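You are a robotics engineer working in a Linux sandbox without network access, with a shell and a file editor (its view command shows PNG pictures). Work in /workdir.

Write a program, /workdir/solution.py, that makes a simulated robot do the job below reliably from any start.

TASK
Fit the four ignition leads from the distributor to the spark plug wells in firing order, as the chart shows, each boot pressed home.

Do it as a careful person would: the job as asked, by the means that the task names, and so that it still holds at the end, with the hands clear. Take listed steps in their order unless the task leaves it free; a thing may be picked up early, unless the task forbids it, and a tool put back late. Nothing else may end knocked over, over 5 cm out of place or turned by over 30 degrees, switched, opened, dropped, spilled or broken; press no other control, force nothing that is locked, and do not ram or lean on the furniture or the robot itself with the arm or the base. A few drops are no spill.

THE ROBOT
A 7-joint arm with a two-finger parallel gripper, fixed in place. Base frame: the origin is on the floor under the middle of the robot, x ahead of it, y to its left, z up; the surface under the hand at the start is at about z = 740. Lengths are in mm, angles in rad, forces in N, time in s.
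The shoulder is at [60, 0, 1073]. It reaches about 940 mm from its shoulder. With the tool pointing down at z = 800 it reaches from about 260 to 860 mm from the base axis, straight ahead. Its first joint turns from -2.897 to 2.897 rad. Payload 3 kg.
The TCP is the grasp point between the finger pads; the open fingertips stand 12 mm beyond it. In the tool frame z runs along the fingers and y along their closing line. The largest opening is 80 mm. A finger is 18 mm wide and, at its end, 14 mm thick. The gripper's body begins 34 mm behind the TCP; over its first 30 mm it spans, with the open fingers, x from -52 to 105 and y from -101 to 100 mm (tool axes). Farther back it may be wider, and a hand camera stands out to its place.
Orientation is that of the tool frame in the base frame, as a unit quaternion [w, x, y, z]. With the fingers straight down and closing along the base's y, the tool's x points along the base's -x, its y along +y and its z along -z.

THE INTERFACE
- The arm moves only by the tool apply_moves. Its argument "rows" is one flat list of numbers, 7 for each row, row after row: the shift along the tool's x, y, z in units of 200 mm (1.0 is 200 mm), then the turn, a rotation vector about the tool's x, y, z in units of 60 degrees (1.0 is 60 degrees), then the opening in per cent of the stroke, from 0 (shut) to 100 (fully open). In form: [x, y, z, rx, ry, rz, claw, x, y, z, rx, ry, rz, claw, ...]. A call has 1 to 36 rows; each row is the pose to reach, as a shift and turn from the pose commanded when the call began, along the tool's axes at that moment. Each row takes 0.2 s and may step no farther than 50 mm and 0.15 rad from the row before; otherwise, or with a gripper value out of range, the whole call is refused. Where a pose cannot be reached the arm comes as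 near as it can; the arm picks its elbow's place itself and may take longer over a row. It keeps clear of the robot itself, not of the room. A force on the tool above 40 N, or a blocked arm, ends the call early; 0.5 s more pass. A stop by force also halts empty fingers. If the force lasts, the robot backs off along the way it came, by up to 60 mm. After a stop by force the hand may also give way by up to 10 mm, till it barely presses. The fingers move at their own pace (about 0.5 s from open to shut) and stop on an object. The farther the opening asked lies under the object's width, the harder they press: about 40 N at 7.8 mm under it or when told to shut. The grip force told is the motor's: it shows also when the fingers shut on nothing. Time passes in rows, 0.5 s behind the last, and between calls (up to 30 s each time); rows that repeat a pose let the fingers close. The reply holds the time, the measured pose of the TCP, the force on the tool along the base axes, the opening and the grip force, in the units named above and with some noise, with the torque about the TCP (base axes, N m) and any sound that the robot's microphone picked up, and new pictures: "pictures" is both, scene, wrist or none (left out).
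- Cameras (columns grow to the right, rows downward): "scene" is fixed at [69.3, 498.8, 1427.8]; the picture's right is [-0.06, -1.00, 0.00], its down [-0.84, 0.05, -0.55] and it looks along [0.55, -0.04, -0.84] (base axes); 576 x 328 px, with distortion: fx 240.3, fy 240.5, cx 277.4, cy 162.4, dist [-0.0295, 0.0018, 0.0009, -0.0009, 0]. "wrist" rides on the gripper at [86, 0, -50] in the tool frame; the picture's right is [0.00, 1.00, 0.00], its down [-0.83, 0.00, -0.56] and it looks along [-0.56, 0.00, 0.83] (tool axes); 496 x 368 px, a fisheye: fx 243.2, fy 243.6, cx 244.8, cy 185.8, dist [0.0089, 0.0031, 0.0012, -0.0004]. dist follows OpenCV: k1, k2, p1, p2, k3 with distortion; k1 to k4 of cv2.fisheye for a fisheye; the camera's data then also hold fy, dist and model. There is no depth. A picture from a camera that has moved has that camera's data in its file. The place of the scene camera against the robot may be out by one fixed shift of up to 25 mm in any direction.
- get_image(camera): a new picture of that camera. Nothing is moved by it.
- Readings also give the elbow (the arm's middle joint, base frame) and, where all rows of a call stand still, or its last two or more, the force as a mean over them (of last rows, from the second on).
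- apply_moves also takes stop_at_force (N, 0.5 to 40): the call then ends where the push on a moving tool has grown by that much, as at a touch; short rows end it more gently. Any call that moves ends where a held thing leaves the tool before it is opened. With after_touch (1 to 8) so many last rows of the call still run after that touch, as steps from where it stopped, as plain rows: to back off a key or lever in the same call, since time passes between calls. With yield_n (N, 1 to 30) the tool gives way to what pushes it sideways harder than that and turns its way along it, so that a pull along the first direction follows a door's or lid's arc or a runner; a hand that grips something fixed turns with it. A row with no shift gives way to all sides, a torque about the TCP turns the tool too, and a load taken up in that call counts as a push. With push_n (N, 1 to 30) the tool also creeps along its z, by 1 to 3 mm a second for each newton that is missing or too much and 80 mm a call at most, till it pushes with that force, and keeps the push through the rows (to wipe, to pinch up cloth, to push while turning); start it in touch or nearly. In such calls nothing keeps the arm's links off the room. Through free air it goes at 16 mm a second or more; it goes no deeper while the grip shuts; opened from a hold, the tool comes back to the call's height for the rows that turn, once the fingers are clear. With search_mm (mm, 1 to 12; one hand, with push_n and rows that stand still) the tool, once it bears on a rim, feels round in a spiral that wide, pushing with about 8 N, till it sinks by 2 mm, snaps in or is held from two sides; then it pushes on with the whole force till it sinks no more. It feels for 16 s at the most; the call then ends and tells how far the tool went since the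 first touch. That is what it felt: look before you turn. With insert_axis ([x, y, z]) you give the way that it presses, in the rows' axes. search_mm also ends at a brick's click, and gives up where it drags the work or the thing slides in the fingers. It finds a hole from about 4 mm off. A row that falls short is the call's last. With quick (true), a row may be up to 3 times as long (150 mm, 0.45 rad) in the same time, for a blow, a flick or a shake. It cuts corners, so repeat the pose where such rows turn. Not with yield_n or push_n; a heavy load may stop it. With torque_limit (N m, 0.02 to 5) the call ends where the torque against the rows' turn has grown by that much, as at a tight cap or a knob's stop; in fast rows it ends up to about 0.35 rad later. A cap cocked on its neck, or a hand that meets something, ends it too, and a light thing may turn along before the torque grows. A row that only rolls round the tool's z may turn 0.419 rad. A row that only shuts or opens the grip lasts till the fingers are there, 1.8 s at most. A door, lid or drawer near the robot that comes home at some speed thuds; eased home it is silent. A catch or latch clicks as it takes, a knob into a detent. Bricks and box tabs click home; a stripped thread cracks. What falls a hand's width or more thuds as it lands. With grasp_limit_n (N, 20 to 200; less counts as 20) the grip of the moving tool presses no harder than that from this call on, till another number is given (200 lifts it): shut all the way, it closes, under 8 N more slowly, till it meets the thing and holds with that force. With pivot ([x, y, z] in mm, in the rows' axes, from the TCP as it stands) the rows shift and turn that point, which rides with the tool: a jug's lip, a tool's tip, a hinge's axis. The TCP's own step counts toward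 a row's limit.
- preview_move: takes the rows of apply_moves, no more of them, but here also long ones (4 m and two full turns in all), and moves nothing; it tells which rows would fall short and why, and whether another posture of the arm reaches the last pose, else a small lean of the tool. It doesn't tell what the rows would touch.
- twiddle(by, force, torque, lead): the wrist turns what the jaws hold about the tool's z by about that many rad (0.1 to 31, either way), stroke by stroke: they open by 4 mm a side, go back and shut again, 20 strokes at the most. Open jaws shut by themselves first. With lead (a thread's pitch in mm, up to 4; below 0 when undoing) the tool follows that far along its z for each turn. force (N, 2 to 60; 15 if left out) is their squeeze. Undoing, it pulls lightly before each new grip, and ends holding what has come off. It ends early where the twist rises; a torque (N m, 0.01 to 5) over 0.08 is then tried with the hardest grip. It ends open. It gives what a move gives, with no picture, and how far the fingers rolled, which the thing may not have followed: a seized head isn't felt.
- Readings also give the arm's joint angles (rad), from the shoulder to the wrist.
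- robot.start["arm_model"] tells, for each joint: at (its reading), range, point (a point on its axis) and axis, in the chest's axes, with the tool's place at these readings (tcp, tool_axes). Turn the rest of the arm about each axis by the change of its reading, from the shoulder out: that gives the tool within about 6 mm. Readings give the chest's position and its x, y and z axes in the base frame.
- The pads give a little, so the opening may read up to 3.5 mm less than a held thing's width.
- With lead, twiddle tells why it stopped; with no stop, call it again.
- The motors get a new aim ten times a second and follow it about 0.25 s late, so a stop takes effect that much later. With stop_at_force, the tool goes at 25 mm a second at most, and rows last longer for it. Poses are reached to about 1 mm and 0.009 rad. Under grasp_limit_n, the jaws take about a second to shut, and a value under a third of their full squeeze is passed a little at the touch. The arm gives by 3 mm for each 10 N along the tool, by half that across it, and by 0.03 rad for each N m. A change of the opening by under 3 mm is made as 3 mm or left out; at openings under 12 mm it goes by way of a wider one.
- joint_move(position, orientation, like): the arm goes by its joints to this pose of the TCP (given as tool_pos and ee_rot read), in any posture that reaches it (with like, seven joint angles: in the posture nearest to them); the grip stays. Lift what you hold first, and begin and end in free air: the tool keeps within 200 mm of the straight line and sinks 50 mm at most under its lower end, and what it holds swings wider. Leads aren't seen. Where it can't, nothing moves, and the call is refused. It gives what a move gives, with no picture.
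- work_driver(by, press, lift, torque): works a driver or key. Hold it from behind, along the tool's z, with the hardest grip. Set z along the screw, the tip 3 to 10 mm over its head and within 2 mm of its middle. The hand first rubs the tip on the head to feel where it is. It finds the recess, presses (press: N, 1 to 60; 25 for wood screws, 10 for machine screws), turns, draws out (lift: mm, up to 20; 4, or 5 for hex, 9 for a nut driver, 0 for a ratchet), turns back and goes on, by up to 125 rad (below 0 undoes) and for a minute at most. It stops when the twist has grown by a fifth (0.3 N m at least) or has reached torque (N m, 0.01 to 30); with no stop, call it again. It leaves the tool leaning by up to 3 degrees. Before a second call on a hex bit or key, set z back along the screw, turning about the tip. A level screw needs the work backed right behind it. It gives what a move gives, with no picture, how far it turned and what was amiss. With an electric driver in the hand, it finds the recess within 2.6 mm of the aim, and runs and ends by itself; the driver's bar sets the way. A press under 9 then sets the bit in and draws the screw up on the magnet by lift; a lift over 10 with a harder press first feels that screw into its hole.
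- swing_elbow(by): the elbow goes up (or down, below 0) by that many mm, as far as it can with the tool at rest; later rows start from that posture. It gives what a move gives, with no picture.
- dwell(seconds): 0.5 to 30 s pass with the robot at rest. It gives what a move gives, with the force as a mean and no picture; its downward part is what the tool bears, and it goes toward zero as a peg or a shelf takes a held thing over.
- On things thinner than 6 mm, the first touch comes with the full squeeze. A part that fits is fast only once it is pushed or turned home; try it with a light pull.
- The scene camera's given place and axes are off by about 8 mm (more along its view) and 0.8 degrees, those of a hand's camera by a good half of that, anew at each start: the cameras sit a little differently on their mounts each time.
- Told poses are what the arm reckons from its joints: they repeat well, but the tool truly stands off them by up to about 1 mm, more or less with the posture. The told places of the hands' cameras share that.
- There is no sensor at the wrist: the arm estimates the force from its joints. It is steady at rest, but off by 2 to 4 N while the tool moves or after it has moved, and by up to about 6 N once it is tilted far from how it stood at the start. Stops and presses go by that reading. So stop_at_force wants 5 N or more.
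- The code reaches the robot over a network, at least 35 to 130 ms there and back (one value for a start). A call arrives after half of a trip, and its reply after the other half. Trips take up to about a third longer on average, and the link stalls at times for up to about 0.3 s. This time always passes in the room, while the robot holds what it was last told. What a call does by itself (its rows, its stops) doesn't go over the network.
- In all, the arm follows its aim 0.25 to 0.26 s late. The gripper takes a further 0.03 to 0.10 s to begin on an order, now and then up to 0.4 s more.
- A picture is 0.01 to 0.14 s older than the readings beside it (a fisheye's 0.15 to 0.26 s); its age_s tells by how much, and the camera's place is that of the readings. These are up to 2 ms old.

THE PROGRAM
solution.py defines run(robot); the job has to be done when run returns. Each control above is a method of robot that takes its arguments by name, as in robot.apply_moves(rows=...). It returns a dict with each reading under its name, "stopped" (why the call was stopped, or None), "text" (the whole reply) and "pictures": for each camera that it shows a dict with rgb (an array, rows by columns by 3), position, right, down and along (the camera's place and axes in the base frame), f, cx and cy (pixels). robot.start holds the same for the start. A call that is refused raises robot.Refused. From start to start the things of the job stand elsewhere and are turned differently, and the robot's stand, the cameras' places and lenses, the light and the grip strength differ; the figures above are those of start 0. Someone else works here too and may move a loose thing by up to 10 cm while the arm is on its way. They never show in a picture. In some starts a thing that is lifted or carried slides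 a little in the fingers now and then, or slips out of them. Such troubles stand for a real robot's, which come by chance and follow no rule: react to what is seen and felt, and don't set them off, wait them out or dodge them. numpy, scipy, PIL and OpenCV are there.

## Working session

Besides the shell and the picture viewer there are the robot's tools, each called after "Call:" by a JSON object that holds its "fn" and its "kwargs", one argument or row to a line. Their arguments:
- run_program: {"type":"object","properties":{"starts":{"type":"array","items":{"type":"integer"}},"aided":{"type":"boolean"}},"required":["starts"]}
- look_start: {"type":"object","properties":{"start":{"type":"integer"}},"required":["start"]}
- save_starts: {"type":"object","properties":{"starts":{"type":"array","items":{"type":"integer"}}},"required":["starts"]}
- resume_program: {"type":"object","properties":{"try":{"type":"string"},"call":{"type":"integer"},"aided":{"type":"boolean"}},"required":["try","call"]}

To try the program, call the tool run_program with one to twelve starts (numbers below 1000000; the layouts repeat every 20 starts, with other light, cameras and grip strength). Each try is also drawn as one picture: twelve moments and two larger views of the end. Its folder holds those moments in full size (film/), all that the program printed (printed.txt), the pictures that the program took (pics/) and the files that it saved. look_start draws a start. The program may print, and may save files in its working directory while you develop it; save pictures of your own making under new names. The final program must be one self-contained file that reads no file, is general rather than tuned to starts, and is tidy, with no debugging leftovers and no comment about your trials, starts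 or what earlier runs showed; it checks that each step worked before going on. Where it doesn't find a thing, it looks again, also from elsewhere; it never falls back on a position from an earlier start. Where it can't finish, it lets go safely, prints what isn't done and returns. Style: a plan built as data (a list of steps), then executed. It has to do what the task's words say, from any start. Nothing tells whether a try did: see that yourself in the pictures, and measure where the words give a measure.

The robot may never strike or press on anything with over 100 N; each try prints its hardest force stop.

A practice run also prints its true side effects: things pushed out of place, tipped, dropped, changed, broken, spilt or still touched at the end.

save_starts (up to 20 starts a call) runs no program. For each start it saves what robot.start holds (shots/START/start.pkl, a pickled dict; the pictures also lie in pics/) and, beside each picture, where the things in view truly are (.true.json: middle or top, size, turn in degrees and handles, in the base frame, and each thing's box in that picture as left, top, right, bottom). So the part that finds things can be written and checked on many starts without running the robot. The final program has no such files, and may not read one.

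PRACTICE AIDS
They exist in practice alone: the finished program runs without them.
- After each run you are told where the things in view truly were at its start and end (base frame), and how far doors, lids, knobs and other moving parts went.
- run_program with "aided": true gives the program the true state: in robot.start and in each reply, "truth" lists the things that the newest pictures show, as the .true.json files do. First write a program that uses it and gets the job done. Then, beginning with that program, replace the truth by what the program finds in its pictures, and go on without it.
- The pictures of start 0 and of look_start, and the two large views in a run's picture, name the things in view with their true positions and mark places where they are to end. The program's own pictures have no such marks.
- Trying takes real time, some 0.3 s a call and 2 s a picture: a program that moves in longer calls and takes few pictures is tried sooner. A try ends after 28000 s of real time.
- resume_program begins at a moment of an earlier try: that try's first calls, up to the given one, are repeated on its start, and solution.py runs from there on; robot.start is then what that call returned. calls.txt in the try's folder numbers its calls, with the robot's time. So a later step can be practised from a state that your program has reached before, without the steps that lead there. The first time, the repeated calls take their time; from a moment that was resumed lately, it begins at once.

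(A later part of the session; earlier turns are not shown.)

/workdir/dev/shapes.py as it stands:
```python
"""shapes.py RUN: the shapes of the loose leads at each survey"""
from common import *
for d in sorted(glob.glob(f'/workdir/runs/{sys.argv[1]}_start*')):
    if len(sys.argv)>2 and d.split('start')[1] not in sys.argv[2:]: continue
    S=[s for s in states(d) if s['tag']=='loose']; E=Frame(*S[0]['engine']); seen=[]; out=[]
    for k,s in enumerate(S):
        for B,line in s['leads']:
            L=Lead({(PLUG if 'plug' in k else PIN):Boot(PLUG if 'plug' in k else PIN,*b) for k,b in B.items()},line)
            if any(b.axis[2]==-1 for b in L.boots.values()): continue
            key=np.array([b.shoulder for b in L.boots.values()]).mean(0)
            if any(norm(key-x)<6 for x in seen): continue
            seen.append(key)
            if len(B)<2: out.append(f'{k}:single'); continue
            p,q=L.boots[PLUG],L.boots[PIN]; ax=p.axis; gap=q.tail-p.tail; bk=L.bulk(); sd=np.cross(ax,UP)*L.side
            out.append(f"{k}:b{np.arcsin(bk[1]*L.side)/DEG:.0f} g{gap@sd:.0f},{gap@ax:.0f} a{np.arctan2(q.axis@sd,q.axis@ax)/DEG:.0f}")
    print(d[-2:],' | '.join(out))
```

Call:
{"fn": "run_program", "kwargs": {
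  "starts": [43,44,52,49,54,45,51,41,55,57,59,48],
  "aided": true
}}

```text
start 43: the program ran to its end; ended at 1166 s after 515 calls; force stops 0; side effects: none; picture: runs/020_start43/film.png
truly, at the start (base frame, mm): ignition lead middle [175.0, 762.0, 744.0]; spark plug boot middle [61.0, 740.0, 749.0], turned -67.0 degrees; distributor boot middle [85.0, 700.0, 748.0], turned -67.0 degrees; ignition lead middle [231.0, 611.0, 744.0]; spark plug boot middle [136.0, 572.0, 749.0], turned -76.0 degrees; distributor boot middle [154.0, 529.0, 748.0], turned -75.0 degrees; ignition lead middle [515.0, 307.0, 744.0]; spark plug boot middle [425.0, 231.0, 749.0], turned -19.0 degrees; distributor boot middle [470.0, 223.0, 748.0], turned -19.0 degrees; ignition lead middle [685.0, 236.0, 744.0]; spark plug boot middle [579.0, 191.0, 749.0], turned -55.0 degrees; distributor boot middle [611.0, 156.0, 748.0], turned -55.0 degrees
truly, at the end (base frame, mm): ignition lead middle [377.0, 541.0, 930.0]; spark plug boot middle [299.0, 557.0, 813.0], turned -56.0 degrees; distributor boot middle [469.0, 526.0, 846.0], turned 71.0 degrees; ignition lead middle [381.0, 510.0, 858.0]; spark plug boot middle [414.0, 441.0, 813.0], turned -22.0 degrees; distributor boot middle [440.0, 553.0, 846.0], turned -20.0 degrees; ignition lead middle [437.0, 519.0, 912.0]; spark plug boot middle [356.0, 499.0, 813.0], turned -17.0 degrees; distributor boot middle [497.0, 554.0, 846.0], turned 27.0 degrees; ignition lead middle [449.0, 470.0, 919.0]; spark plug boot middle [472.0, 383.0, 813.0], turned 98.0 degrees; distributor boot middle [469.0, 582.0, 846.0], turned 77.0 degrees
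seat the fourth lead's plug boot: the arm found no way
seat the fourth lead's distributor boot: something is in the fingers' way
All four leads are fitted.

start 44: the program ran to its end; ended at 994 s after 455 calls; force stops 3, the hardest at 62 N; side effects: none; picture: runs/020_start44/film.png
truly, at the start (base frame, mm): ignition lead middle [185.0, 728.0, 744.0]; spark plug boot middle [86.0, 668.0, 749.0], turned -48.0 degrees; distributor boot middle [122.0, 639.0, 748.0], turned -48.0 degrees; ignition lead middle [300.0, 634.0, 744.0]; spark plug boot middle [192.0, 620.0, 749.0], turned -82.0 degrees; distributor boot middle [205.0, 575.0, 748.0], turned -82.0 degrees; ignition lead middle [665.0, 289.0, 744.0]; spark plug boot middle [563.0, 236.0, 749.0], turned -51.0 degrees; distributor boot middle [597.0, 204.0, 748.0], turned -51.0 degrees; ignition lead middle [784.0, 253.0, 744.0]; spark plug boot middle [708.0, 166.0, 749.0], turned -30.0 degrees; distributor boot middle [751.0, 149.0, 748.0], turned -30.0 degrees
truly, at the end (base frame, mm): ignition lead middle [516.0, 478.0, 919.0]; spark plug boot middle [543.0, 383.0, 813.0], turned 67.0 degrees; distributor boot middle [539.0, 582.0, 846.0], turned 12.0 degrees; ignition lead middle [456.0, 517.0, 904.0]; spark plug boot middle [485.0, 442.0, 813.0], turned -23.0 degrees; distributor boot middle [511.0, 553.0, 847.0], turned 1.0 degrees; ignition lead middle [483.0, 529.0, 932.0]; spark plug boot middle [427.0, 499.0, 813.0], turned -29.0 degrees; distributor boot middle [568.0, 554.0, 846.0], turned 70.0 degrees; ignition lead middle [449.0, 549.0, 931.0]; spark plug boot middle [369.0, 557.0, 813.0], turned -50.0 degrees; distributor boot middle [539.0, 525.0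, 846.0], turned 82.0 degrees
seat the second lead's distributor boot: the arm was stopped: stopped in row 8: the force on the tool passed its limit at 61 N (the readings are from after the stop); the commanded pose is now the measured one
seat the second lead's distributor boot: the arm was stopped: the force on the tool passed its limit at 58 N (the readings are from after the stop); the commanded pose is now the measured one
seat the second lead's distributor boot: the arm was stopped: the force on the tool passed its limit at 62 N (the readings are from after the stop); the commanded pose is now the measured one
All four leads are fitted.

start 52: the program ran to its end; ended at 985 s after 436 calls; force stops 0; side effects: none; picture: runs/020_start52/film.png
truly, at the start (base frame, mm): ignition lead middle [183.0, 780.0, 744.0]; spark plug boot middle [91.0, 710.0, 749.0], turned -42.0 degrees; distributor boot middle [130.0, 684.0, 748.0], turned -41.0 degrees; ignition lead middle [222.0, 712.0, 744.0]; spark plug boot middle [154.0, 618.0, 749.0], turned -24.0 degrees; distributor boot middle [199.0, 606.0, 748.0], turned -24.0 degrees; ignition lead middle [760.0, 364.0, 749.0]; spark plug boot middle [645.0, 353.0, 750.0], turned -74.0 degrees; distributor boot middle [664.0, 314.0, 749.0], turned -75.0 degrees; ignition lead middle [779.0, 355.0, 744.0]; spark plug boot middle [716.0, 253.0, 749.0], turned -21.0 degrees; distributor boot middle [784.0, 246.0, 748.0], turned -12.0 degrees
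truly, at the end (base frame, mm): ignition lead middle [450.0, 531.0, 925.0]; spark plug boot middle [450.0, 477.0, 813.0], turned -56.0 degrees; distributor boot middle [476.0, 589.0, 846.0], turned -58.0 degrees; ignition lead middle [484.0, 513.0, 920.0]; spark plug boot middle [508.0, 419.0, 813.0], turned 75.0 degrees; distributor boot middle [504.0, 617.0, 846.0], turned 51.0 degrees; ignition lead middle [467.0, 547.0, 912.0]; spark plug boot middle [392.0, 535.0, 813.0], turned 144.0 degrees; distributor boot middle [532.0, 589.0, 846.0], turned -150.0 degrees; ignition lead middle [412.0, 580.0, 930.0]; spark plug boot middle [334.0, 592.0, 813.0], turned -36.0 degrees; distributor boot middle [504.0, 561.0, 846.0], turned 88.0 degrees
All four leads are fitted.

start 49: the program ran to its end; ended at 1542 s after 709 calls; force stops 0; side effects: none; picture: runs/020_start49/film.png
truly, at the start (base frame, mm): ignition lead middle [688.0, -27.0, 744.0]; spark plug boot middle [636.0, 76.0, 749.0], turned -142.0 degrees; distributor boot middle [604.0, 43.0, 748.0], turned -142.0 degrees; ignition lead middle [555.0, -109.0, 744.0]; spark plug boot middle [492.0, -27.0, 749.0], turned -149.0 degrees; distributor boot middle [456.0, -57.0, 748.0], turned -148.0 degrees; ignition lead middle [324.0, -474.0, 744.0]; spark plug boot middle [230.0, -403.0, 749.0], turned -101.0 degrees; distributor boot middle [227.0, -449.0, 748.0], turned -101.0 degrees; ignition lead middle [210.0, -561.0, 744.0]; spark plug boot middle [104.0, -516.0, 749.0], turned -102.0 degrees; distributor boot middle [101.0, -562.0, 748.0], turned -102.0 degrees
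truly, at the end (base frame, mm): ignition lead middle [452.0, -312.0, 936.0]; spark plug boot middle [406.0, -308.0, 813.0], turned 7.0 degrees; distributor boot middle [518.0, -334.0, 846.0], turned 9.0 degrees; ignition lead middle [505.0, -299.0, 923.0]; spark plug boot middle [464.0, -250.0, 813.0], turned -151.0 degrees; distributor boot middle [518.0, -391.0, 846.0], turned -61.0 degrees; ignition lead middle [523.0, -276.0, 925.0]; spark plug boot middle [522.0, -193.0, 813.0], turned -100.0 degrees; distributor boot middle [490.0, -363.0, 846.0], turned 14.0 degrees; ignition lead middle [439.0, -336.0, 918.0]; spark plug boot middle [348.0, -366.0, 813.0], turned 21.0 degrees; distributor boot middle [546.0, -363.0, 846.0], turned -5.0 degrees
seat the second lead's distributor boot: something is in the fingers' way
seat the second lead's distributor boot: the boot is not home yet
seat the second lead's distributor boot: the boot is not home yet
All four leads are fitted.

start 54: the program ran to its end; ended at 826 s after 354 calls; force stops 0; side effects: none; picture: runs/020_start54/film.png
truly, at the start (base frame, mm): ignition lead middle [206.0, 703.0, 744.0]; spark plug boot middle [103.0, 652.0, 749.0], turned -52.0 degrees; distributor boot middle [136.0, 620.0, 748.0], turned -52.0 degrees; ignition lead middle [245.0, 554.0, 744.0]; spark plug boot middle [166.0, 485.0, 749.0], turned -53.0 degrees; distributor boot middle [198.0, 452.0, 748.0], turned -53.0 degrees; ignition lead middle [570.0, 230.0, 744.0]; spark plug boot middle [478.0, 162.0, 749.0], turned -42.0 degrees; distributor boot middle [516.0, 136.0, 748.0], turned -42.0 degrees; ignition lead middle [767.0, 269.0, 744.0]; spark plug boot middle [679.0, 194.0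, 749.0], turned -39.0 degrees; distributor boot middle [719.0, 171.0, 748.0], turned -39.0 degrees
truly, at the end (base frame, mm): ignition lead middle [413.0, 506.0, 931.0]; spark plug boot middle [334.0, 522.0, 813.0], turned -45.0 degrees; distributor boot middle [504.0, 490.0, 846.0], turned 75.0 degrees; ignition lead middle [427.0, 468.0, 864.0]; spark plug boot middle [450.0, 406.0, 813.0], turned -29.0 degrees; distributor boot middle [476.0, 518.0, 846.0], turned -25.0 degrees; ignition lead middle [480.0, 441.0, 920.0]; spark plug boot middle [508.0, 348.0, 813.0], turned 89.0 degrees; distributor boot middle [504.0, 546.0, 846.0], turned 59.0 degrees; ignition lead middle [452.0, 496.0, 933.0]; spark plug boot middle [392.0, 464.0, 813.0], turned -58.0 degrees; distributor boot middle [532.0, 518.0, 846.0], turned 30.0 degrees
All four leads are fitted.

start 45: the program ran to its end; ended at 963 s after 434 calls; force stops 0; side effects: none; picture: runs/020_start45/film.png
truly, at the start (base frame, mm): ignition lead middle [129.0, 776.0, 744.0]; spark plug boot middle [23.0, 731.0, 749.0], turned -56.0 degrees; distributor boot middle [54.0, 697.0, 748.0], turned -56.0 degrees; ignition lead middle [140.0, 658.0, 744.0]; spark plug boot middle [34.0, 611.0, 749.0], turned -55.0 degrees; distributor boot middle [66.0, 578.0, 748.0], turned -55.0 degrees; ignition lead middle [480.0, 318.0, 744.0]; spark plug boot middle [415.0, 220.0, 749.0], turned -13.0 degrees; distributor boot middle [461.0, 217.0, 748.0], turned -13.0 degrees; ignition lead middle [657.0, 338.0, 744.0]; spark plug boot middle [559.0, 278.0, 749.0], turned -48.0 degrees; distributor boot middle [595.0, 249.0, 748.0], turned -48.0 degrees
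truly, at the end (base frame, mm): ignition lead middle [308.0, 549.0, 931.0]; spark plug boot middle [228.0, 557.0, 813.0], turned -42.0 degrees; distributor boot middle [398.0, 525.0, 846.0], turned 76.0 degrees; ignition lead middle [352.0, 488.0, 936.0]; spark plug boot middle [344.0, 442.0, 813.0], turned 114.0 degrees; distributor boot middle [370.0, 554.0, 846.0], turned 113.0 degrees; ignition lead middle [348.0, 541.0, 932.0]; spark plug boot middle [286.0, 499.0, 813.0], turned -29.0 degrees; distributor boot middle [426.0, 554.0, 846.0], turned 60.0 degrees; ignition lead middle [380.0, 473.0, 921.0]; spark plug boot middle [402.0, 383.0, 813.0], turned 117.0 degrees; distributor boot middle [398.0, 582.0, 846.0], turned 97.0 degrees
All four leads are fitted.

start 51: the program ran to its end; ended at 1154 s after 516 calls; force stops 0; side effects: none; picture: runs/020_start51/film.png
truly, at the start (base frame, mm): ignition lead middle [159.0, 812.0, 744.0]; spark plug boot middle [44.0, 811.0, 749.0], turned -78.0 degrees; distributor boot middle [60.0, 767.0, 748.0], turned -78.0 degrees; ignition lead middle [254.0, 749.0, 744.0]; spark plug boot middle [161.0, 680.0, 749.0], turned -42.0 degrees; distributor boot middle [200.0, 654.0, 748.0], turned -42.0 degrees; ignition lead middle [684.0, 447.0, 744.0]; spark plug boot middle [591.0, 380.0, 749.0], turned -43.0 degrees; distributor boot middle [626.0, 356.0, 748.0], turned -46.0 degrees; ignition lead middle [648.0, 321.0, 744.0]; spark plug boot middle [551.0, 258.0, 749.0], turned -47.0 degrees; distributor boot middle [588.0, 230.0, 748.0], turned -45.0 degrees
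truly, at the end (base frame, mm): ignition lead middle [416.0, 607.0, 932.0]; spark plug boot middle [356.0, 570.0, 813.0], turned -47.0 degrees; distributor boot middle [497.0, 624.0, 846.0], turned 43.0 degrees; ignition lead middle [377.0, 619.0, 930.0]; spark plug boot middle [299.0, 628.0, 813.0], turned -37.0 degrees; distributor boot middle [469.0, 596.0, 846.0], turned 72.0 degrees; ignition lead middle [463.0, 545.0, 906.0]; spark plug boot middle [472.0, 454.0, 813.0], turned 84.0 degrees; ignition lead middle [420.0, 561.0, 930.0]; spark plug boot middle [414.0, 512.0, 813.0], turned -36.0 degrees; distributor boot middle [440.0, 624.0, 846.0], turned -34.0 degrees
seat the second lead's plug boot: the arm has no way to do it
All four leads are fitted.

start 41: the program ran to its end; ended at 868 s after 399 calls; force stops 0; side effects: none; picture: runs/020_start41/film.png
truly, at the start (base frame, mm): ignition lead middle [161.0, 797.0, 747.0]; spark plug boot middle [63.0, 737.0, 757.0], turned -49.0 degrees; distributor boot middle [94.0, 713.0, 749.0], turned -50.0 degrees; ignition lead middle [106.0, 744.0, 745.0]; spark plug boot middle [55.0, 642.0, 749.0], turned -14.0 degrees; distributor boot middle [100.0, 635.0, 748.0], turned -16.0 degrees; ignition lead middle [513.0, 353.0, 744.0]; spark plug boot middle [439.0, 262.0, 749.0], turned -21.0 degrees; distributor boot middle [484.0, 252.0, 748.0], turned -21.0 degrees; ignition lead middle [680.0, 330.0, 744.0]; spark plug boot middle [627.0, 228.0, 749.0], turned -16.0 degrees; distributor boot middle [673.0, 222.0, 748.0], turned -16.0 degrees
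truly, at the end (base frame, mm): ignition lead middle [413.0, 510.0, 921.0]; spark plug boot middle [437.0, 419.0, 813.0], turned 77.0 degrees; distributor boot middle [433.0, 617.0, 846.0], turned 61.0 degrees; ignition lead middle [346.0, 588.0, 931.0]; spark plug boot middle [263.0, 593.0, 813.0], turned -57.0 degrees; distributor boot middle [434.0, 561.0, 846.0], turned 57.0 degrees; ignition lead middle [385.0, 574.0, 932.0]; spark plug boot middle [321.0, 535.0, 813.0], turned -30.0 degrees; distributor boot middle [462.0, 589.0, 846.0], turned 33.0 degrees; ignition lead middle [383.0, 530.0, 932.0]; spark plug boot middle [379.0, 477.0, 813.0], turned -38.0 degrees; distributor boot middle [405.0, 589.0, 846.0], turned -23.0 degrees
All four leads are fitted.

start 55: the program ran to its end; ended at 883 s after 380 calls; force stops 0; side effects: none; picture: runs/020_start55/film.png
truly, at the start (base frame, mm): ignition lead middle [228.0, 745.0, 744.0]; spark plug boot middle [153.0, 658.0, 749.0], turned -29.0 degrees; distributor boot middle [196.0, 641.0, 748.0], turned -30.0 degrees; ignition lead middle [194.0, 562.0, 744.0]; spark plug boot middle [94.0, 506.0, 749.0], turned -49.0 degrees; distributor boot middle [129.0, 475.0, 748.0], turned -49.0 degrees; ignition lead middle [615.0, 174.0, 744.0]; spark plug boot middle [500.0, 165.0, 749.0], turned -74.0 degrees; distributor boot middle [519.0, 123.0, 748.0], turned -74.0 degrees; ignition lead middle [716.0, 172.0, 747.0]; spark plug boot middle [601.0, 160.0, 750.0], turned -74.0 degrees; distributor boot middle [621.0, 119.0, 748.0], turned -73.0 degrees
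truly, at the end (base frame, mm): ignition lead middle [447.0, 403.0, 921.0]; spark plug boot middle [472.0, 313.0, 813.0], turned 90.0 degrees; distributor boot middle [469.0, 511.0, 846.0], turned 88.0 degrees; ignition lead middle [421.0, 417.0, 936.0]; spark plug boot middle [414.0, 371.0, 813.0], turned 109.0 degrees; distributor boot middle [440.0, 483.0, 846.0], turned 109.0 degrees; ignition lead middle [414.0, 466.0, 932.0]; spark plug boot middle [356.0, 429.0, 813.0], turned -37.0 degrees; distributor boot middle [497.0, 483.0, 846.0], turned 50.0 degrees; ignition lead middle [377.0, 479.0, 931.0]; spark plug boot middle [298.0, 486.0, 813.0], turned -17.0 degrees; distributor boot middle [469.0, 455.0, 846.0], turned 92.0 degrees
All four leads are fitted.

start 57: the program ran to its end; ended at 3885 s after 1926 calls; force stops 1, the hardest at 47 N; side effects: ht lead d boot on the floor; ht lead d cap on the floor; picture: runs/020_start57/film.png
truly, at the start (base frame, mm): ignition lead middle [270.0, 697.0, 746.0]; spark plug boot middle [166.0, 761.0, 749.0], turned -111.0 degrees; distributor boot middle [160.0, 672.0, 749.0], turned -93.0 degrees; ignition lead middle [199.0, 612.0, 744.0]; spark plug boot middle [138.0, 514.0, 749.0], turned -22.0 degrees; distributor boot middle [183.0, 504.0, 748.0], turned -21.0 degrees; ignition lead middle [691.0, 201.0, 745.0]; spark plug boot middle [580.0, 169.0, 750.0], turned -63.0 degrees; distributor boot middle [608.0, 131.0, 748.0], turned -62.0 degrees; ignition lead middle [591.0, 196.0, 744.0]; spark plug boot middle [495.0, 132.0, 749.0], turned -45.0 degrees; distributor boot middle [532.0, 104.0, 748.0], turned -46.0 degrees
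truly, at the end (base frame, mm): ignition lead middle [465.0, 380.0, 935.0]; spark plug boot middle [450.0, 335.0, 813.0], turned 97.0 degrees; distributor boot middle [476.0, 447.0, 846.0], turned 99.0 degrees; ignition lead middle [501.0, 367.0, 927.0]; spark plug boot middle [508.0, 277.0, 813.0], turned 111.0 degrees; distributor boot middle [504.0, 475.0, 846.0], turned 102.0 degrees; ignition lead middle [463.0, 413.0, 930.0]; spark plug boot middle [392.0, 393.0, 813.0], turned 102.0 degrees; distributor boot middle [532.0, 448.0, 846.0], turned -44.0 degrees; firing order chart middle [701.0, 565.0, 873.0], turned -45.0 degrees
seat the fourth lead's plug boot: no lead comes to lie well
seat the fourth lead's plug boot: the plug boot is no longer where it was
seat the fourth lead's distributor boot: the boot is not home yet
seat the fourth lead's distributor boot: the boot is not home yet
seat the fourth lead's distributor boot: the boot is not home yet
check all boots: the arm was stopped: stopped in row 14: the force on the tool passed its limit at 47 N (the readings are from after the stop); the commanded pose is now the measured one
check all boots: no lead comes to lie well
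check all boots: a boot had come loose
check all boots: the boot is not home yet
check all boots: a boot had come loose
check all boots: the boot is not home yet
check all boots: a boot had come loose
check all boots: the arm found no way
check all boots: no loose lead is in sight
check all boots: no loose lead is in sight
check all boots: no loose lead is in sight
check all boots: no loose lead is in sight
Not done: check all boots; stand clear

start 59: the program ran to its end; ended at 1332 s after 623 calls; force stops 1, the hardest at 40 N; side effects: none; picture: runs/020_start59/film.png
truly, at the start (base frame, mm): ignition lead middle [155.0, 754.0, 744.0]; spark plug boot middle [40.0, 749.0, 749.0], turned -76.0 degrees; distributor boot middle [57.0, 706.0, 748.0], turned -76.0 degrees; ignition lead middle [212.0, 684.0, 744.0]; spark plug boot middle [105.0, 662.0, 749.0], turned -76.0 degrees; distributor boot middle [122.0, 619.0, 748.0], turned -76.0 degrees; ignition lead middle [486.0, 297.0, 750.0]; spark plug boot middle [380.0, 278.0, 753.0], turned 92.0 degrees; distributor boot middle [395.0, 241.0, 748.0], turned 127.0 degrees; ignition lead middle [535.0, 262.0, 746.0]; spark plug boot middle [496.0, 152.0, 749.0], turned -8.0 degrees; distributor boot middle [553.0, 155.0, 748.0], turned -6.0 degrees
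truly, at the end (base frame, mm): ignition lead middle [375.0, 474.0, 921.0]; spark plug boot middle [402.0, 384.0, 813.0], turned 106.0 degrees; distributor boot middle [398.0, 582.0, 846.0], turned 108.0 degrees; ignition lead middle [334.0, 495.0, 924.0]; spark plug boot middle [344.0, 441.0, 813.0], turned -50.0 degrees; distributor boot middle [370.0, 553.0, 846.0], turned -50.0 degrees; ignition lead middle [346.0, 524.0, 932.0]; spark plug boot middle [286.0, 499.0, 813.0], turned -25.0 degrees; distributor boot middle [426.0, 554.0, 846.0], turned 46.0 degrees; ignition lead middle [307.0, 539.0, 930.0]; spark plug boot middle [228.0, 557.0, 813.0], turned -50.0 degrees; distributor boot middle [398.0, 525.0, 846.0], turned 77.0 degrees
seat the third lead's plug boot: the arm found no way
seat the third lead's plug boot: the arm found no way
All four leads are fitted.

start 48: the program ran to its end; ended at 1298 s after 558 calls; force stops 0; side effects: none; picture: runs/020_start48/film.png
truly, at the start (base frame, mm): ignition lead middle [114.0, 622.0, 744.0]; spark plug boot middle [18.0, 558.0, 749.0], turned -45.0 degrees; distributor boot middle [55.0, 530.0, 748.0], turned -45.0 degrees; ignition lead middle [194.0, 525.0, 744.0]; spark plug boot middle [92.0, 472.0, 749.0], turned -51.0 degrees; distributor boot middle [126.0, 440.0, 748.0], turned -51.0 degrees; ignition lead middle [671.0, 233.0, 744.0]; spark plug boot middle [555.0, 233.0, 749.0], turned -78.0 degrees; distributor boot middle [571.0, 189.0, 748.0], turned -78.0 degrees; ignition lead middle [658.0, 48.0, 744.0]; spark plug boot middle [546.0, 21.0, 749.0], turned -65.0 degrees; distributor boot middle [572.0, -18.0, 748.0], turned -65.0 degrees; firing order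 chart middle [515.0, 658.0, 873.0], turned -55.0 degrees
truly, at the end (base frame, mm): ignition lead middle [456.0, 375.0, 847.0]; spark plug boot middle [437.0, 277.0, 813.0], turned 117.0 degrees; distributor boot middle [434.0, 476.0, 846.0], turned -168.0 degrees; ignition lead middle [379.0, 442.0, 927.0]; spark plug boot middle [321.0, 393.0, 813.0], turned -52.0 degrees; distributor boot middle [462.0, 448.0, 846.0], turned -42.0 degrees; ignition lead middle [349.0, 450.0, 925.0]; spark plug boot middle [263.0, 451.0, 813.0], turned -28.0 degrees; distributor boot middle [433.0, 419.0, 846.0], turned -38.0 degrees; ignition lead middle [385.0, 381.0, 936.0]; spark plug boot middle [379.0, 335.0, 813.0], turned 109.0 degrees; distributor boot middle [405.0, 447.0, 846.0], turned 111.0 degrees
seat the third lead's distributor boot: the boot found no way in
seat the third lead's distributor boot: the boot is not home yet
seat the fourth lead's distributor boot: the boot is not home yet
All four leads are fitted.
```

```bash
cd /workdir && cp -r src tmp/src_020 && python dev/s.py 020 57 44 48 49 59 43 51
```

```text
== 57 Not done: check all boots; stand clear 
1P@31 c7a40 c9a40 d4 p-0 | 1D@136 f c2a50 d1 p-0 
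2P@219 c4a40 c6a40 d2 p-0 | 2D@323 f c4a50 d5 p0 prev 
3P@426 c20a-70 ready0.58 c6a-70 d4 p-0 | 3D@542 f c21a50 d1 p1 
4P@642 c85a90 c7a90 c82a90 c6a90 c82a90 c6a90 !no lead comes to lie well | 4P.1@879 c82a-90 c9a-90 studyerr7 c44a-125 ready0.25 !plug boot is no longer where it was | 4P.2@1017 c36a90 c12a90 c4a45 c18a45 refu helderr4 d12 p-0 | 4D@1237 f c30a50 helderr11 d1 p1 p-2 !boot is not home yet | 4D.1@1352 f f f c4a40 POP c17a40 !boot is not home yet | 4D.2@1497 c39a90 c8a90 refu refu c39a90 ready0.58 c10a90 c4a45 c27a45 d2 p-0 !boot is not home yet | 4D.3@1796 f c74a-40 POP d2 p1 | check @1898 THUD f f f f f f c16a60 POP F47 !arm was stopped: stopped in row 14: force on too c15a60 | check .1@2086 c39a-90 c9a-90 c55a-110 c25a-110 refu refu refu c55a70 c11a70 !no lead comes to lie well | check .2@2385 c42a-125 c10a-125 c55a70 c19a70 c19a-80 c20a-80 d5 p-0 !a boot had come loose | check .3@2673 f f freeerr3 f c1a50 POP c15a50 !boot is not home yet | check .4@2824 studyerr4 c39a90 c10a90 c40a70 c11a70 c9a45 c10a45 d6 p-0 !a boot had come loose | check .5@3097 f freeerr4 f f c3a60 POP c14a60 !boot is not home yet | check .6@3241 c40a-70 c12a-70 c39a90 c9a90 c4a45 c4a45 helderr3 d6 p0 !a boot had come loose | check .7@3512 f f f freeerr7 f c5a60 POP c14a60 refu refu refu refu !arm found no way c10a60 refu refu refu refu THUD | check .8@3698 !no loose lead is in sight | check .9@3743 !no loose lead is in sight | check .10@3785 !no loose lead is in sight | check .11@3831 !no loose lead is in sight
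== 44 All four leads are fitted. 
1P@33 c7a45 c22a46 d1 p0 | 1D@124 f c10a40 d1 p0 
2P@200 c23a-70 ready0.53 c28a-70 d5 p-0 | 2D@309 f c39a50 F61 !arm was stopped: stopped in row 8: force on tool SNAG SNAG SNAG SNAG SNAG | 2D.1@388 F58 !arm was stopped: force on tool passed its limit  | 2D.2@390 F62 !arm was stopped: force on tool passed its limit  | 2D.3@392 f c32a50 d1 p-0 
3P@481 c13a-70 ready0.41 c6a-70 d1 p0 | 3D@581 f c26a40 d4 p0 prev 
4P@687 c40a110 c10a110 c4a45 c18a45 d1 p1 | 4D@874 f c30a40 d1 p0 | check @974 | stand @989
== 48 All four leads are fitted. 
1P@29 c7a40 c8a40 d6 p-0 | 1D@135 f c3a50 d1 p-1 
2P@227 c4a45 c6a45 d1 p-0 | 2D@328 f c8a50 d1 p0 
3P@420 c4a40 c4a40 d1 p0 | 3D@523 f c45a40 d24 !boot found no way in | 3D.1@707 f c187a-75 helderr14 d1 p-2 !boot is not home yet | 3D.2@803 f f f c26a40 helderr3 d2 p-1 
4P@917 c14a-70 ready0.54 c21a-70 d5 p4 p-2 | 4D@1024 f c34a40 helderr14 d4 p1 p-3 p-2 p-2 p-2 !boot is not home yet | 4D.1@1180 THUD f f c22a40 d1 p0 | check @1279 | stand @1294
== 49 All four leads are fitted. 
1P@31 c39a90 c23a90 refu refu c39a90 ready0.56 c25a90 THUD c1a40 c6a40 helderr5 d7 p6 p-0 | 1D@330 f c2a50 d1 p-3 
2P@410 c4a45 c36a45 d4 p-0 | 2D@519 f freeerr3 c87a-50 !something is in fingers' way | 2D.1@580 f c7a50 POP c20a50 !boot is not home yet | 2D.2@683 c4a45 c6a45 d2 p-1 !boot is not home yet | 2D.3@794 f c5a50 d10 p0 
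3P@909 c39a90 c7a90 c7a40 c8a40 refu refu d2 p-0 | 3D@1126 f c17a60 d1 p-0 
4P@1225 c39a90 c6a90 c4a45 c127a45 refu d4 p0 | 4D@1423 f c15a50 d1 p0 | check @1521 | stand @1538
== 59 All four leads are fitted. 
1P@31 c35a-70 c40a-70 helderr4 d7 p-1 | 1D@140 f c5a50 d4 p-0 
2P@228 c19a-70 c13a-70 refu d6 p8 p3 p1 | 2D@368 f c4a50 d6 p-0 prev prev prev 
3P@470 c84a-90 c17a-90 F40 c39a90 c9a90 refu refu refu refu !arm found no way c9a90 | 3P.1@688 c12a-70 ready0.58 c5a-70 refu refu refu refu !arm found no way c7a-70 | 3P.2@800 c12a-70 c13a-70 d1 p-1 | 3D@891 f c25a40 d4 p-1 
4P@996 c39a90 c6a90 c9a40 c24a40 refu d4 p-0 | 4D@1194 f c27a40 d8 p-0 | check @1312 | stand @1328
== 43 All four leads are fitted. 
1P@32 c39a90 c29a90 c4a45 c22a45 d1 p1 | 1D@210 f c5a50 d1 p0 
2P@286 c5a45 c10a45 d4 p-0 | 2D@395 f c12a50 d1 p-0 
3P@481 c12a-70 c6a-70 helderr4 d6 p-0 | 3D@583 f c36a40 d1 p0 
4P@679 c39a90 c5a90 refu refu refu refu !arm found no way c2a90 refu refu | 4P.1@820 c4a45 c22a45 d6 p8 p1 p0 | 4D@957 f c83a60 !something is in fingers' way | 4D.1@1026 f c147a-75 d5 p0 | check @1143 | stand @1161
== 51 All four leads are fitted. 
1P@33 c4a45 c12a45 d1 p1 | 1D@130 f c11a50 d1 p-1 prev prev prev SNAG prev prev prev prev 
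2P@229 !arm has no way to do it | 2P.1@264 c49a90 c11a90 c4a45 c17a45 d4 p0 | 2D@457 f c24a50 d1 p-0 
3P@543 c47a-140 c29a-140 c4a40 c3a40 d1 p0 | 3D@731 f c21a40 d4 p-1 
4P@837 c48a-90 c22a-90 c5a40 c15a40 d1 p1 | 4D@1015 f c18a50 d6 p0 | check @1136 | stand @1151
```

```bash
cd /workdir/dev && python shapes.py 020 57 59 48 49 43 51 52
```

```text
43 0:b-11 g46,-0 a1 | 0:b16 g46,-0 a-1 | 0:b40 g45,-0 a0 | 0:b15 g46,-1 a-1 | 1:b-12 g53,-14 a6 | 5:b39 g62,2 a13
48 0:b15 g45,-1 a2 | 0:b16 g45,0 a1 | 0:b15 g45,-0 a2 | 0:b16 g46,-1 a0
49 0:b15 g45,-0 a1 | 0:b15 g47,-2 a-3 | 0:b-10 g46,-3 a1 | 0:b34 g45,-1 a-0 | 1:b-4 g76,-24 a18 | 1:single | 1:single | 2:b18 g114,-38 a37 | 2:single | 3:b-6 g66,-18 a9 | 4:b-1 g96,-64 a38 | 6:b40 g88,9 a20
51 0:b16 g47,-0 a-1 | 0:b13 g45,-2 a3 | 0:b15 g45,-1 a3 | 0:b15 g43,-0 a-2 | 3:b14 g76,-17 a19 | 5:b14 g75,-18 a21 | 7:b21 g101,-17 a29
52 0:b15 g46,-1 a1 | 0:b15 g44,-2 a-2 | 0:b16 g46,0 a0 | 0:b17 g63,-11 a8 | 3:b21 g108,-23 a35 | 3:b-8 g27,-4 a34 | 5:b18 g97,-24 a29
57 0:b15 g46,-0 a-0 | 0:b14 g45,-2 a1 | 0:b16 g79,-20 a21 | 0:single | 0:single | 1:b13 g47,-2 a3 | 3:b-9 g9,-5 a40 | 4:b11 g23,-0 a-14 | 5:b14 g29,4 a-9 | 7:single | 8:single | 9:b21 g92,-13 a23 | 10:b-11 g55,-73 a21 | 11:b-13 g44,-57 a12 | 12:b-15 g40,-56 a10 | 13:b45 g138,-27 a158 | 14:single | 14:single | 15:single | 16:b49 g99,20 a125 | 17:single | 18:b48 g95,20 a122 | 19:b38 g90,1 a122 | 20:b35 g114,-28 a140 | 21:b35 g121,-34 a146 | 22:b33 g83,-6 a121 | 23:b35 g118,-31 a141 | 24:b33 g117,-34 a145
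59 0:b15 g54,-4 a4 | 0:b-7 g25,-2 a32 | 0:b15 g47,-1 a-0 | 0:b2 g46,-0 a-0 | 3:b14 g47,-1 a1 | 3:single | 4:b23 g128,-30 a39 | 5:b19 g111,-28 a32 | 7:b17 g68,-3 a13
```

```bash
cd /workdir && for s in 59 43 49 57; do echo == $s; grep -B1 "refused" runs/020_start$s/notes.txt | grep -v "^--" | sed 's/err.*w / w /; s/  */ /g' | cut -c1-150 | head -14; done; grep -i -m3 "refus" runs/020_start59/calls.txt | cut -c1-400
```

```text
== 59
 mv 286.90 [ 254.3 364.9 1018. ] w 12.00 q [-0.36 0.04 1.47 2.17 -0.05 1.52 -0.34] 
 refused [-1.06 0.75 2.35 2.16 -0.51 1.56 0.4 ]
 mv 624.40 [ 471.2 52.1 1205.1] w 12.10 q [-1.81 0.81 2.31 2.15 -0.57 1.61 0.52] 
 refused [-1.18 0.13 1.41 2.17 -0.15 1.52 0.06]
 mv 631.30 [ 482. 56. 1167.1] w 12.10 q [-1.88 0.74 2.28 2.23 -0.54 1.47 0.36] 
 refused [-1.26 0.08 1.45 2.23 -0.1 1.42 -0.08]
 mv 637.20 [ 484.4 77.1 1008.3] w 12.00 q [-1.6 0.19 1.85 2.25 -0.23 1.34 0.02] 
 refused [-0.74 -0.07 1.02 2.22 -0.27 1.39 -0.02]
 mv 643.30 [ 482.5 91.1 1011.2] w 12.00 q [-1.58 0.23 1.85 2.25 -0.25 1.34 -0.02] 
 refused [-0.77 -0.07 1.06 2.23 -0.25 1.38 -0.07]
 move cost 4.52 alpha -70 [-15.3 0. 12.9] [-60, -156, 395] h180 t[0, 0] -> [-124, -7, 19] h180 t[0, 70] q [ 2.14 -0.6 -0.62 2.18 -0.34 1.47 -2.29]
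 refused [ 2.19 0.15 -1.45 2.16 0.15 1.56 -0.48]
 mv 746.40 [ 457.1 164.8 1155. ] w 12.00 q [ 2.23 0.89 -2.19 2.23 0.69 1.54 1.33] 
 refused [ 2.42 -0.02 -1.54 2.22 0.01 1.41 -0.34]
== 43
 mv 740.20 [ 454.1 243.1 1204.1] w 12.00 q [-1.38 0.61 2.22 2.04 -0.47 1.51 -0.07] 
 refused [-1.02 0.01 1.56 2.04 -0.01 1.49 -0.39]
 mv 750.40 [ 458.6 200.5 1032.3] w 12.00 q [-1.07 0.17 1.58 2.12 -0.13 1.46 -0.05] 
 refused [-0.66 -0.6 0.88 2.1 0.45 1.47 -0.51]
 mv 757.10 [ 471.6 186.9 1017.7] w 12.00 q [-1.42 0.01 1.83 2.17 0.06 1.35 -0.13] 
 refused [-0.44 -0.44 0.72 2.05 0.28 1.43 -0.24]
 mv 764.30 [ 474.2 179.4 1019.7] w 12.00 q [-1.22 0.03 1.62 2.16 0.02 1.36 -0.06] 
 refused [-0.44 -0.44 0.72 2.05 0.28 1.43 -0.24]
 mv 773.40 [ 486. 180.9 1204. ] w 12.00 q [-1.6 0.57 2.25 2.04 -0.43 1.49 0.34] 
 refused [-1.14 0.02 1.55 2.05 -0.02 1.47 -0.01]
 mv 782.60 [ 462.2 163.4 1011.9] w 12.00 q [-1.18 0.09 1.58 2.18 -0.07 1.41 0.04] 
 refused [-0.66 -0.59 0.84 2.15 0.43 1.43 -0.4 ]
== 49
 mv 88.30 [ 458.8 -31. 1204. ] w 11.50 q [ 1.95 0.81 -2.37 2.19 0.53 1.59 0.18] 
 refused [ 1.47 0.02 -1.56 2.2 0.02 1.56 0.56]
 mv 96.10 [ 474.2 -21.9 1178.9] w 11.50 q [ 2.01 0.74 -2.34 2.23 0.51 1.49 -0.12] 
 refused [ 1.51 -0.01 -1.55 2.22 0.01 1.49 0.26]
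 mv 1064.60 [ 367.1 -248.8 1005.6] w 11.50 q [-2.08 0.04 1.42 2.2 -0.05 1.54 -0.02] 
 refused [-2.61 0.82 2.36 2.19 -0.54 1.6 0.44]
 mv 1074.40 [ 416.7 -177.4 999.4] w 11.50 q [-1.96 0.01 1.49 2.22 -0.01 1.5 -0.09] 
 refused [-2.49 0.79 2.35 2.21 -0.53 1.55 0.39]
 mv 1361.90 [ 427.4 -146. 1006.1] w 11.50 q [ 1.05 0.01 -1.45 2.21 0.04 1.54 0.31] 
 refused [ 1.6 0.82 -2.36 2.19 0.54 1.59 -0.12]
== 57
 mv 1155.70 [ 389.6 245.3 1016.4] w 11.80 q [-0.79 0.05 1.45 2.17 -0.06 1.53 0.09] 
 refused [-1.28 0.79 2.32 2.16 -0.54 1.58 0.56]
 mv 1563.20 [ 134.3 407.5 1203.7] w 11.80 q [-0.64 0.75 2.35 2.17 -0.51 1.56 0.33] 
 refused [-0.15 0.02 1.56 2.17 -0.02 1.54 -0.18]
 mv 1570.40 [ 135.3 415.6 1179. ] w 11.80 q [-0.67 0.71 2.33 2.21 -0.5 1.48 0.17] 
 refused [-0.16 0. 1.55 2.2 -0.01 1.48 -0.31]
 mv 2244.50 [ 470.3 38.5 1016.2] w 14.80 q [-1.33 0.03 1.44 2.17 -0.04 1.52 -1.32] 
 refused [-1.94 0.75 2.35 2.16 -0.51 1.56 -1.19]
 mv 2252.00 [ 479.1 47.6 1178.9] w 14.80 q [-0.81 -0.62 0.72 2.22 0.4 1.43 -2.19] 
 refused [-1.4 0.04 1.55 2.2 -0.03 1.48 -1.91]
 mv 2261.60 [ 481.5 78.3 1005.5] w 14.80 q [-0.87 0.13 1.15 2.14 -0.23 1.51 -2.08] 
 refused [-1.95 0.72 2.37 2.17 -0.48 1.54 -1.85]
 mv 3632.80 [ 274. 355.3 1204.8] w 17.80 q [-0.78 0.93 2.27 2.14 -0.67 1.68 -3.32] 
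 refused [ 0.11 0.22 1.14 2.13 -0.32 1.57 -0.87]
```

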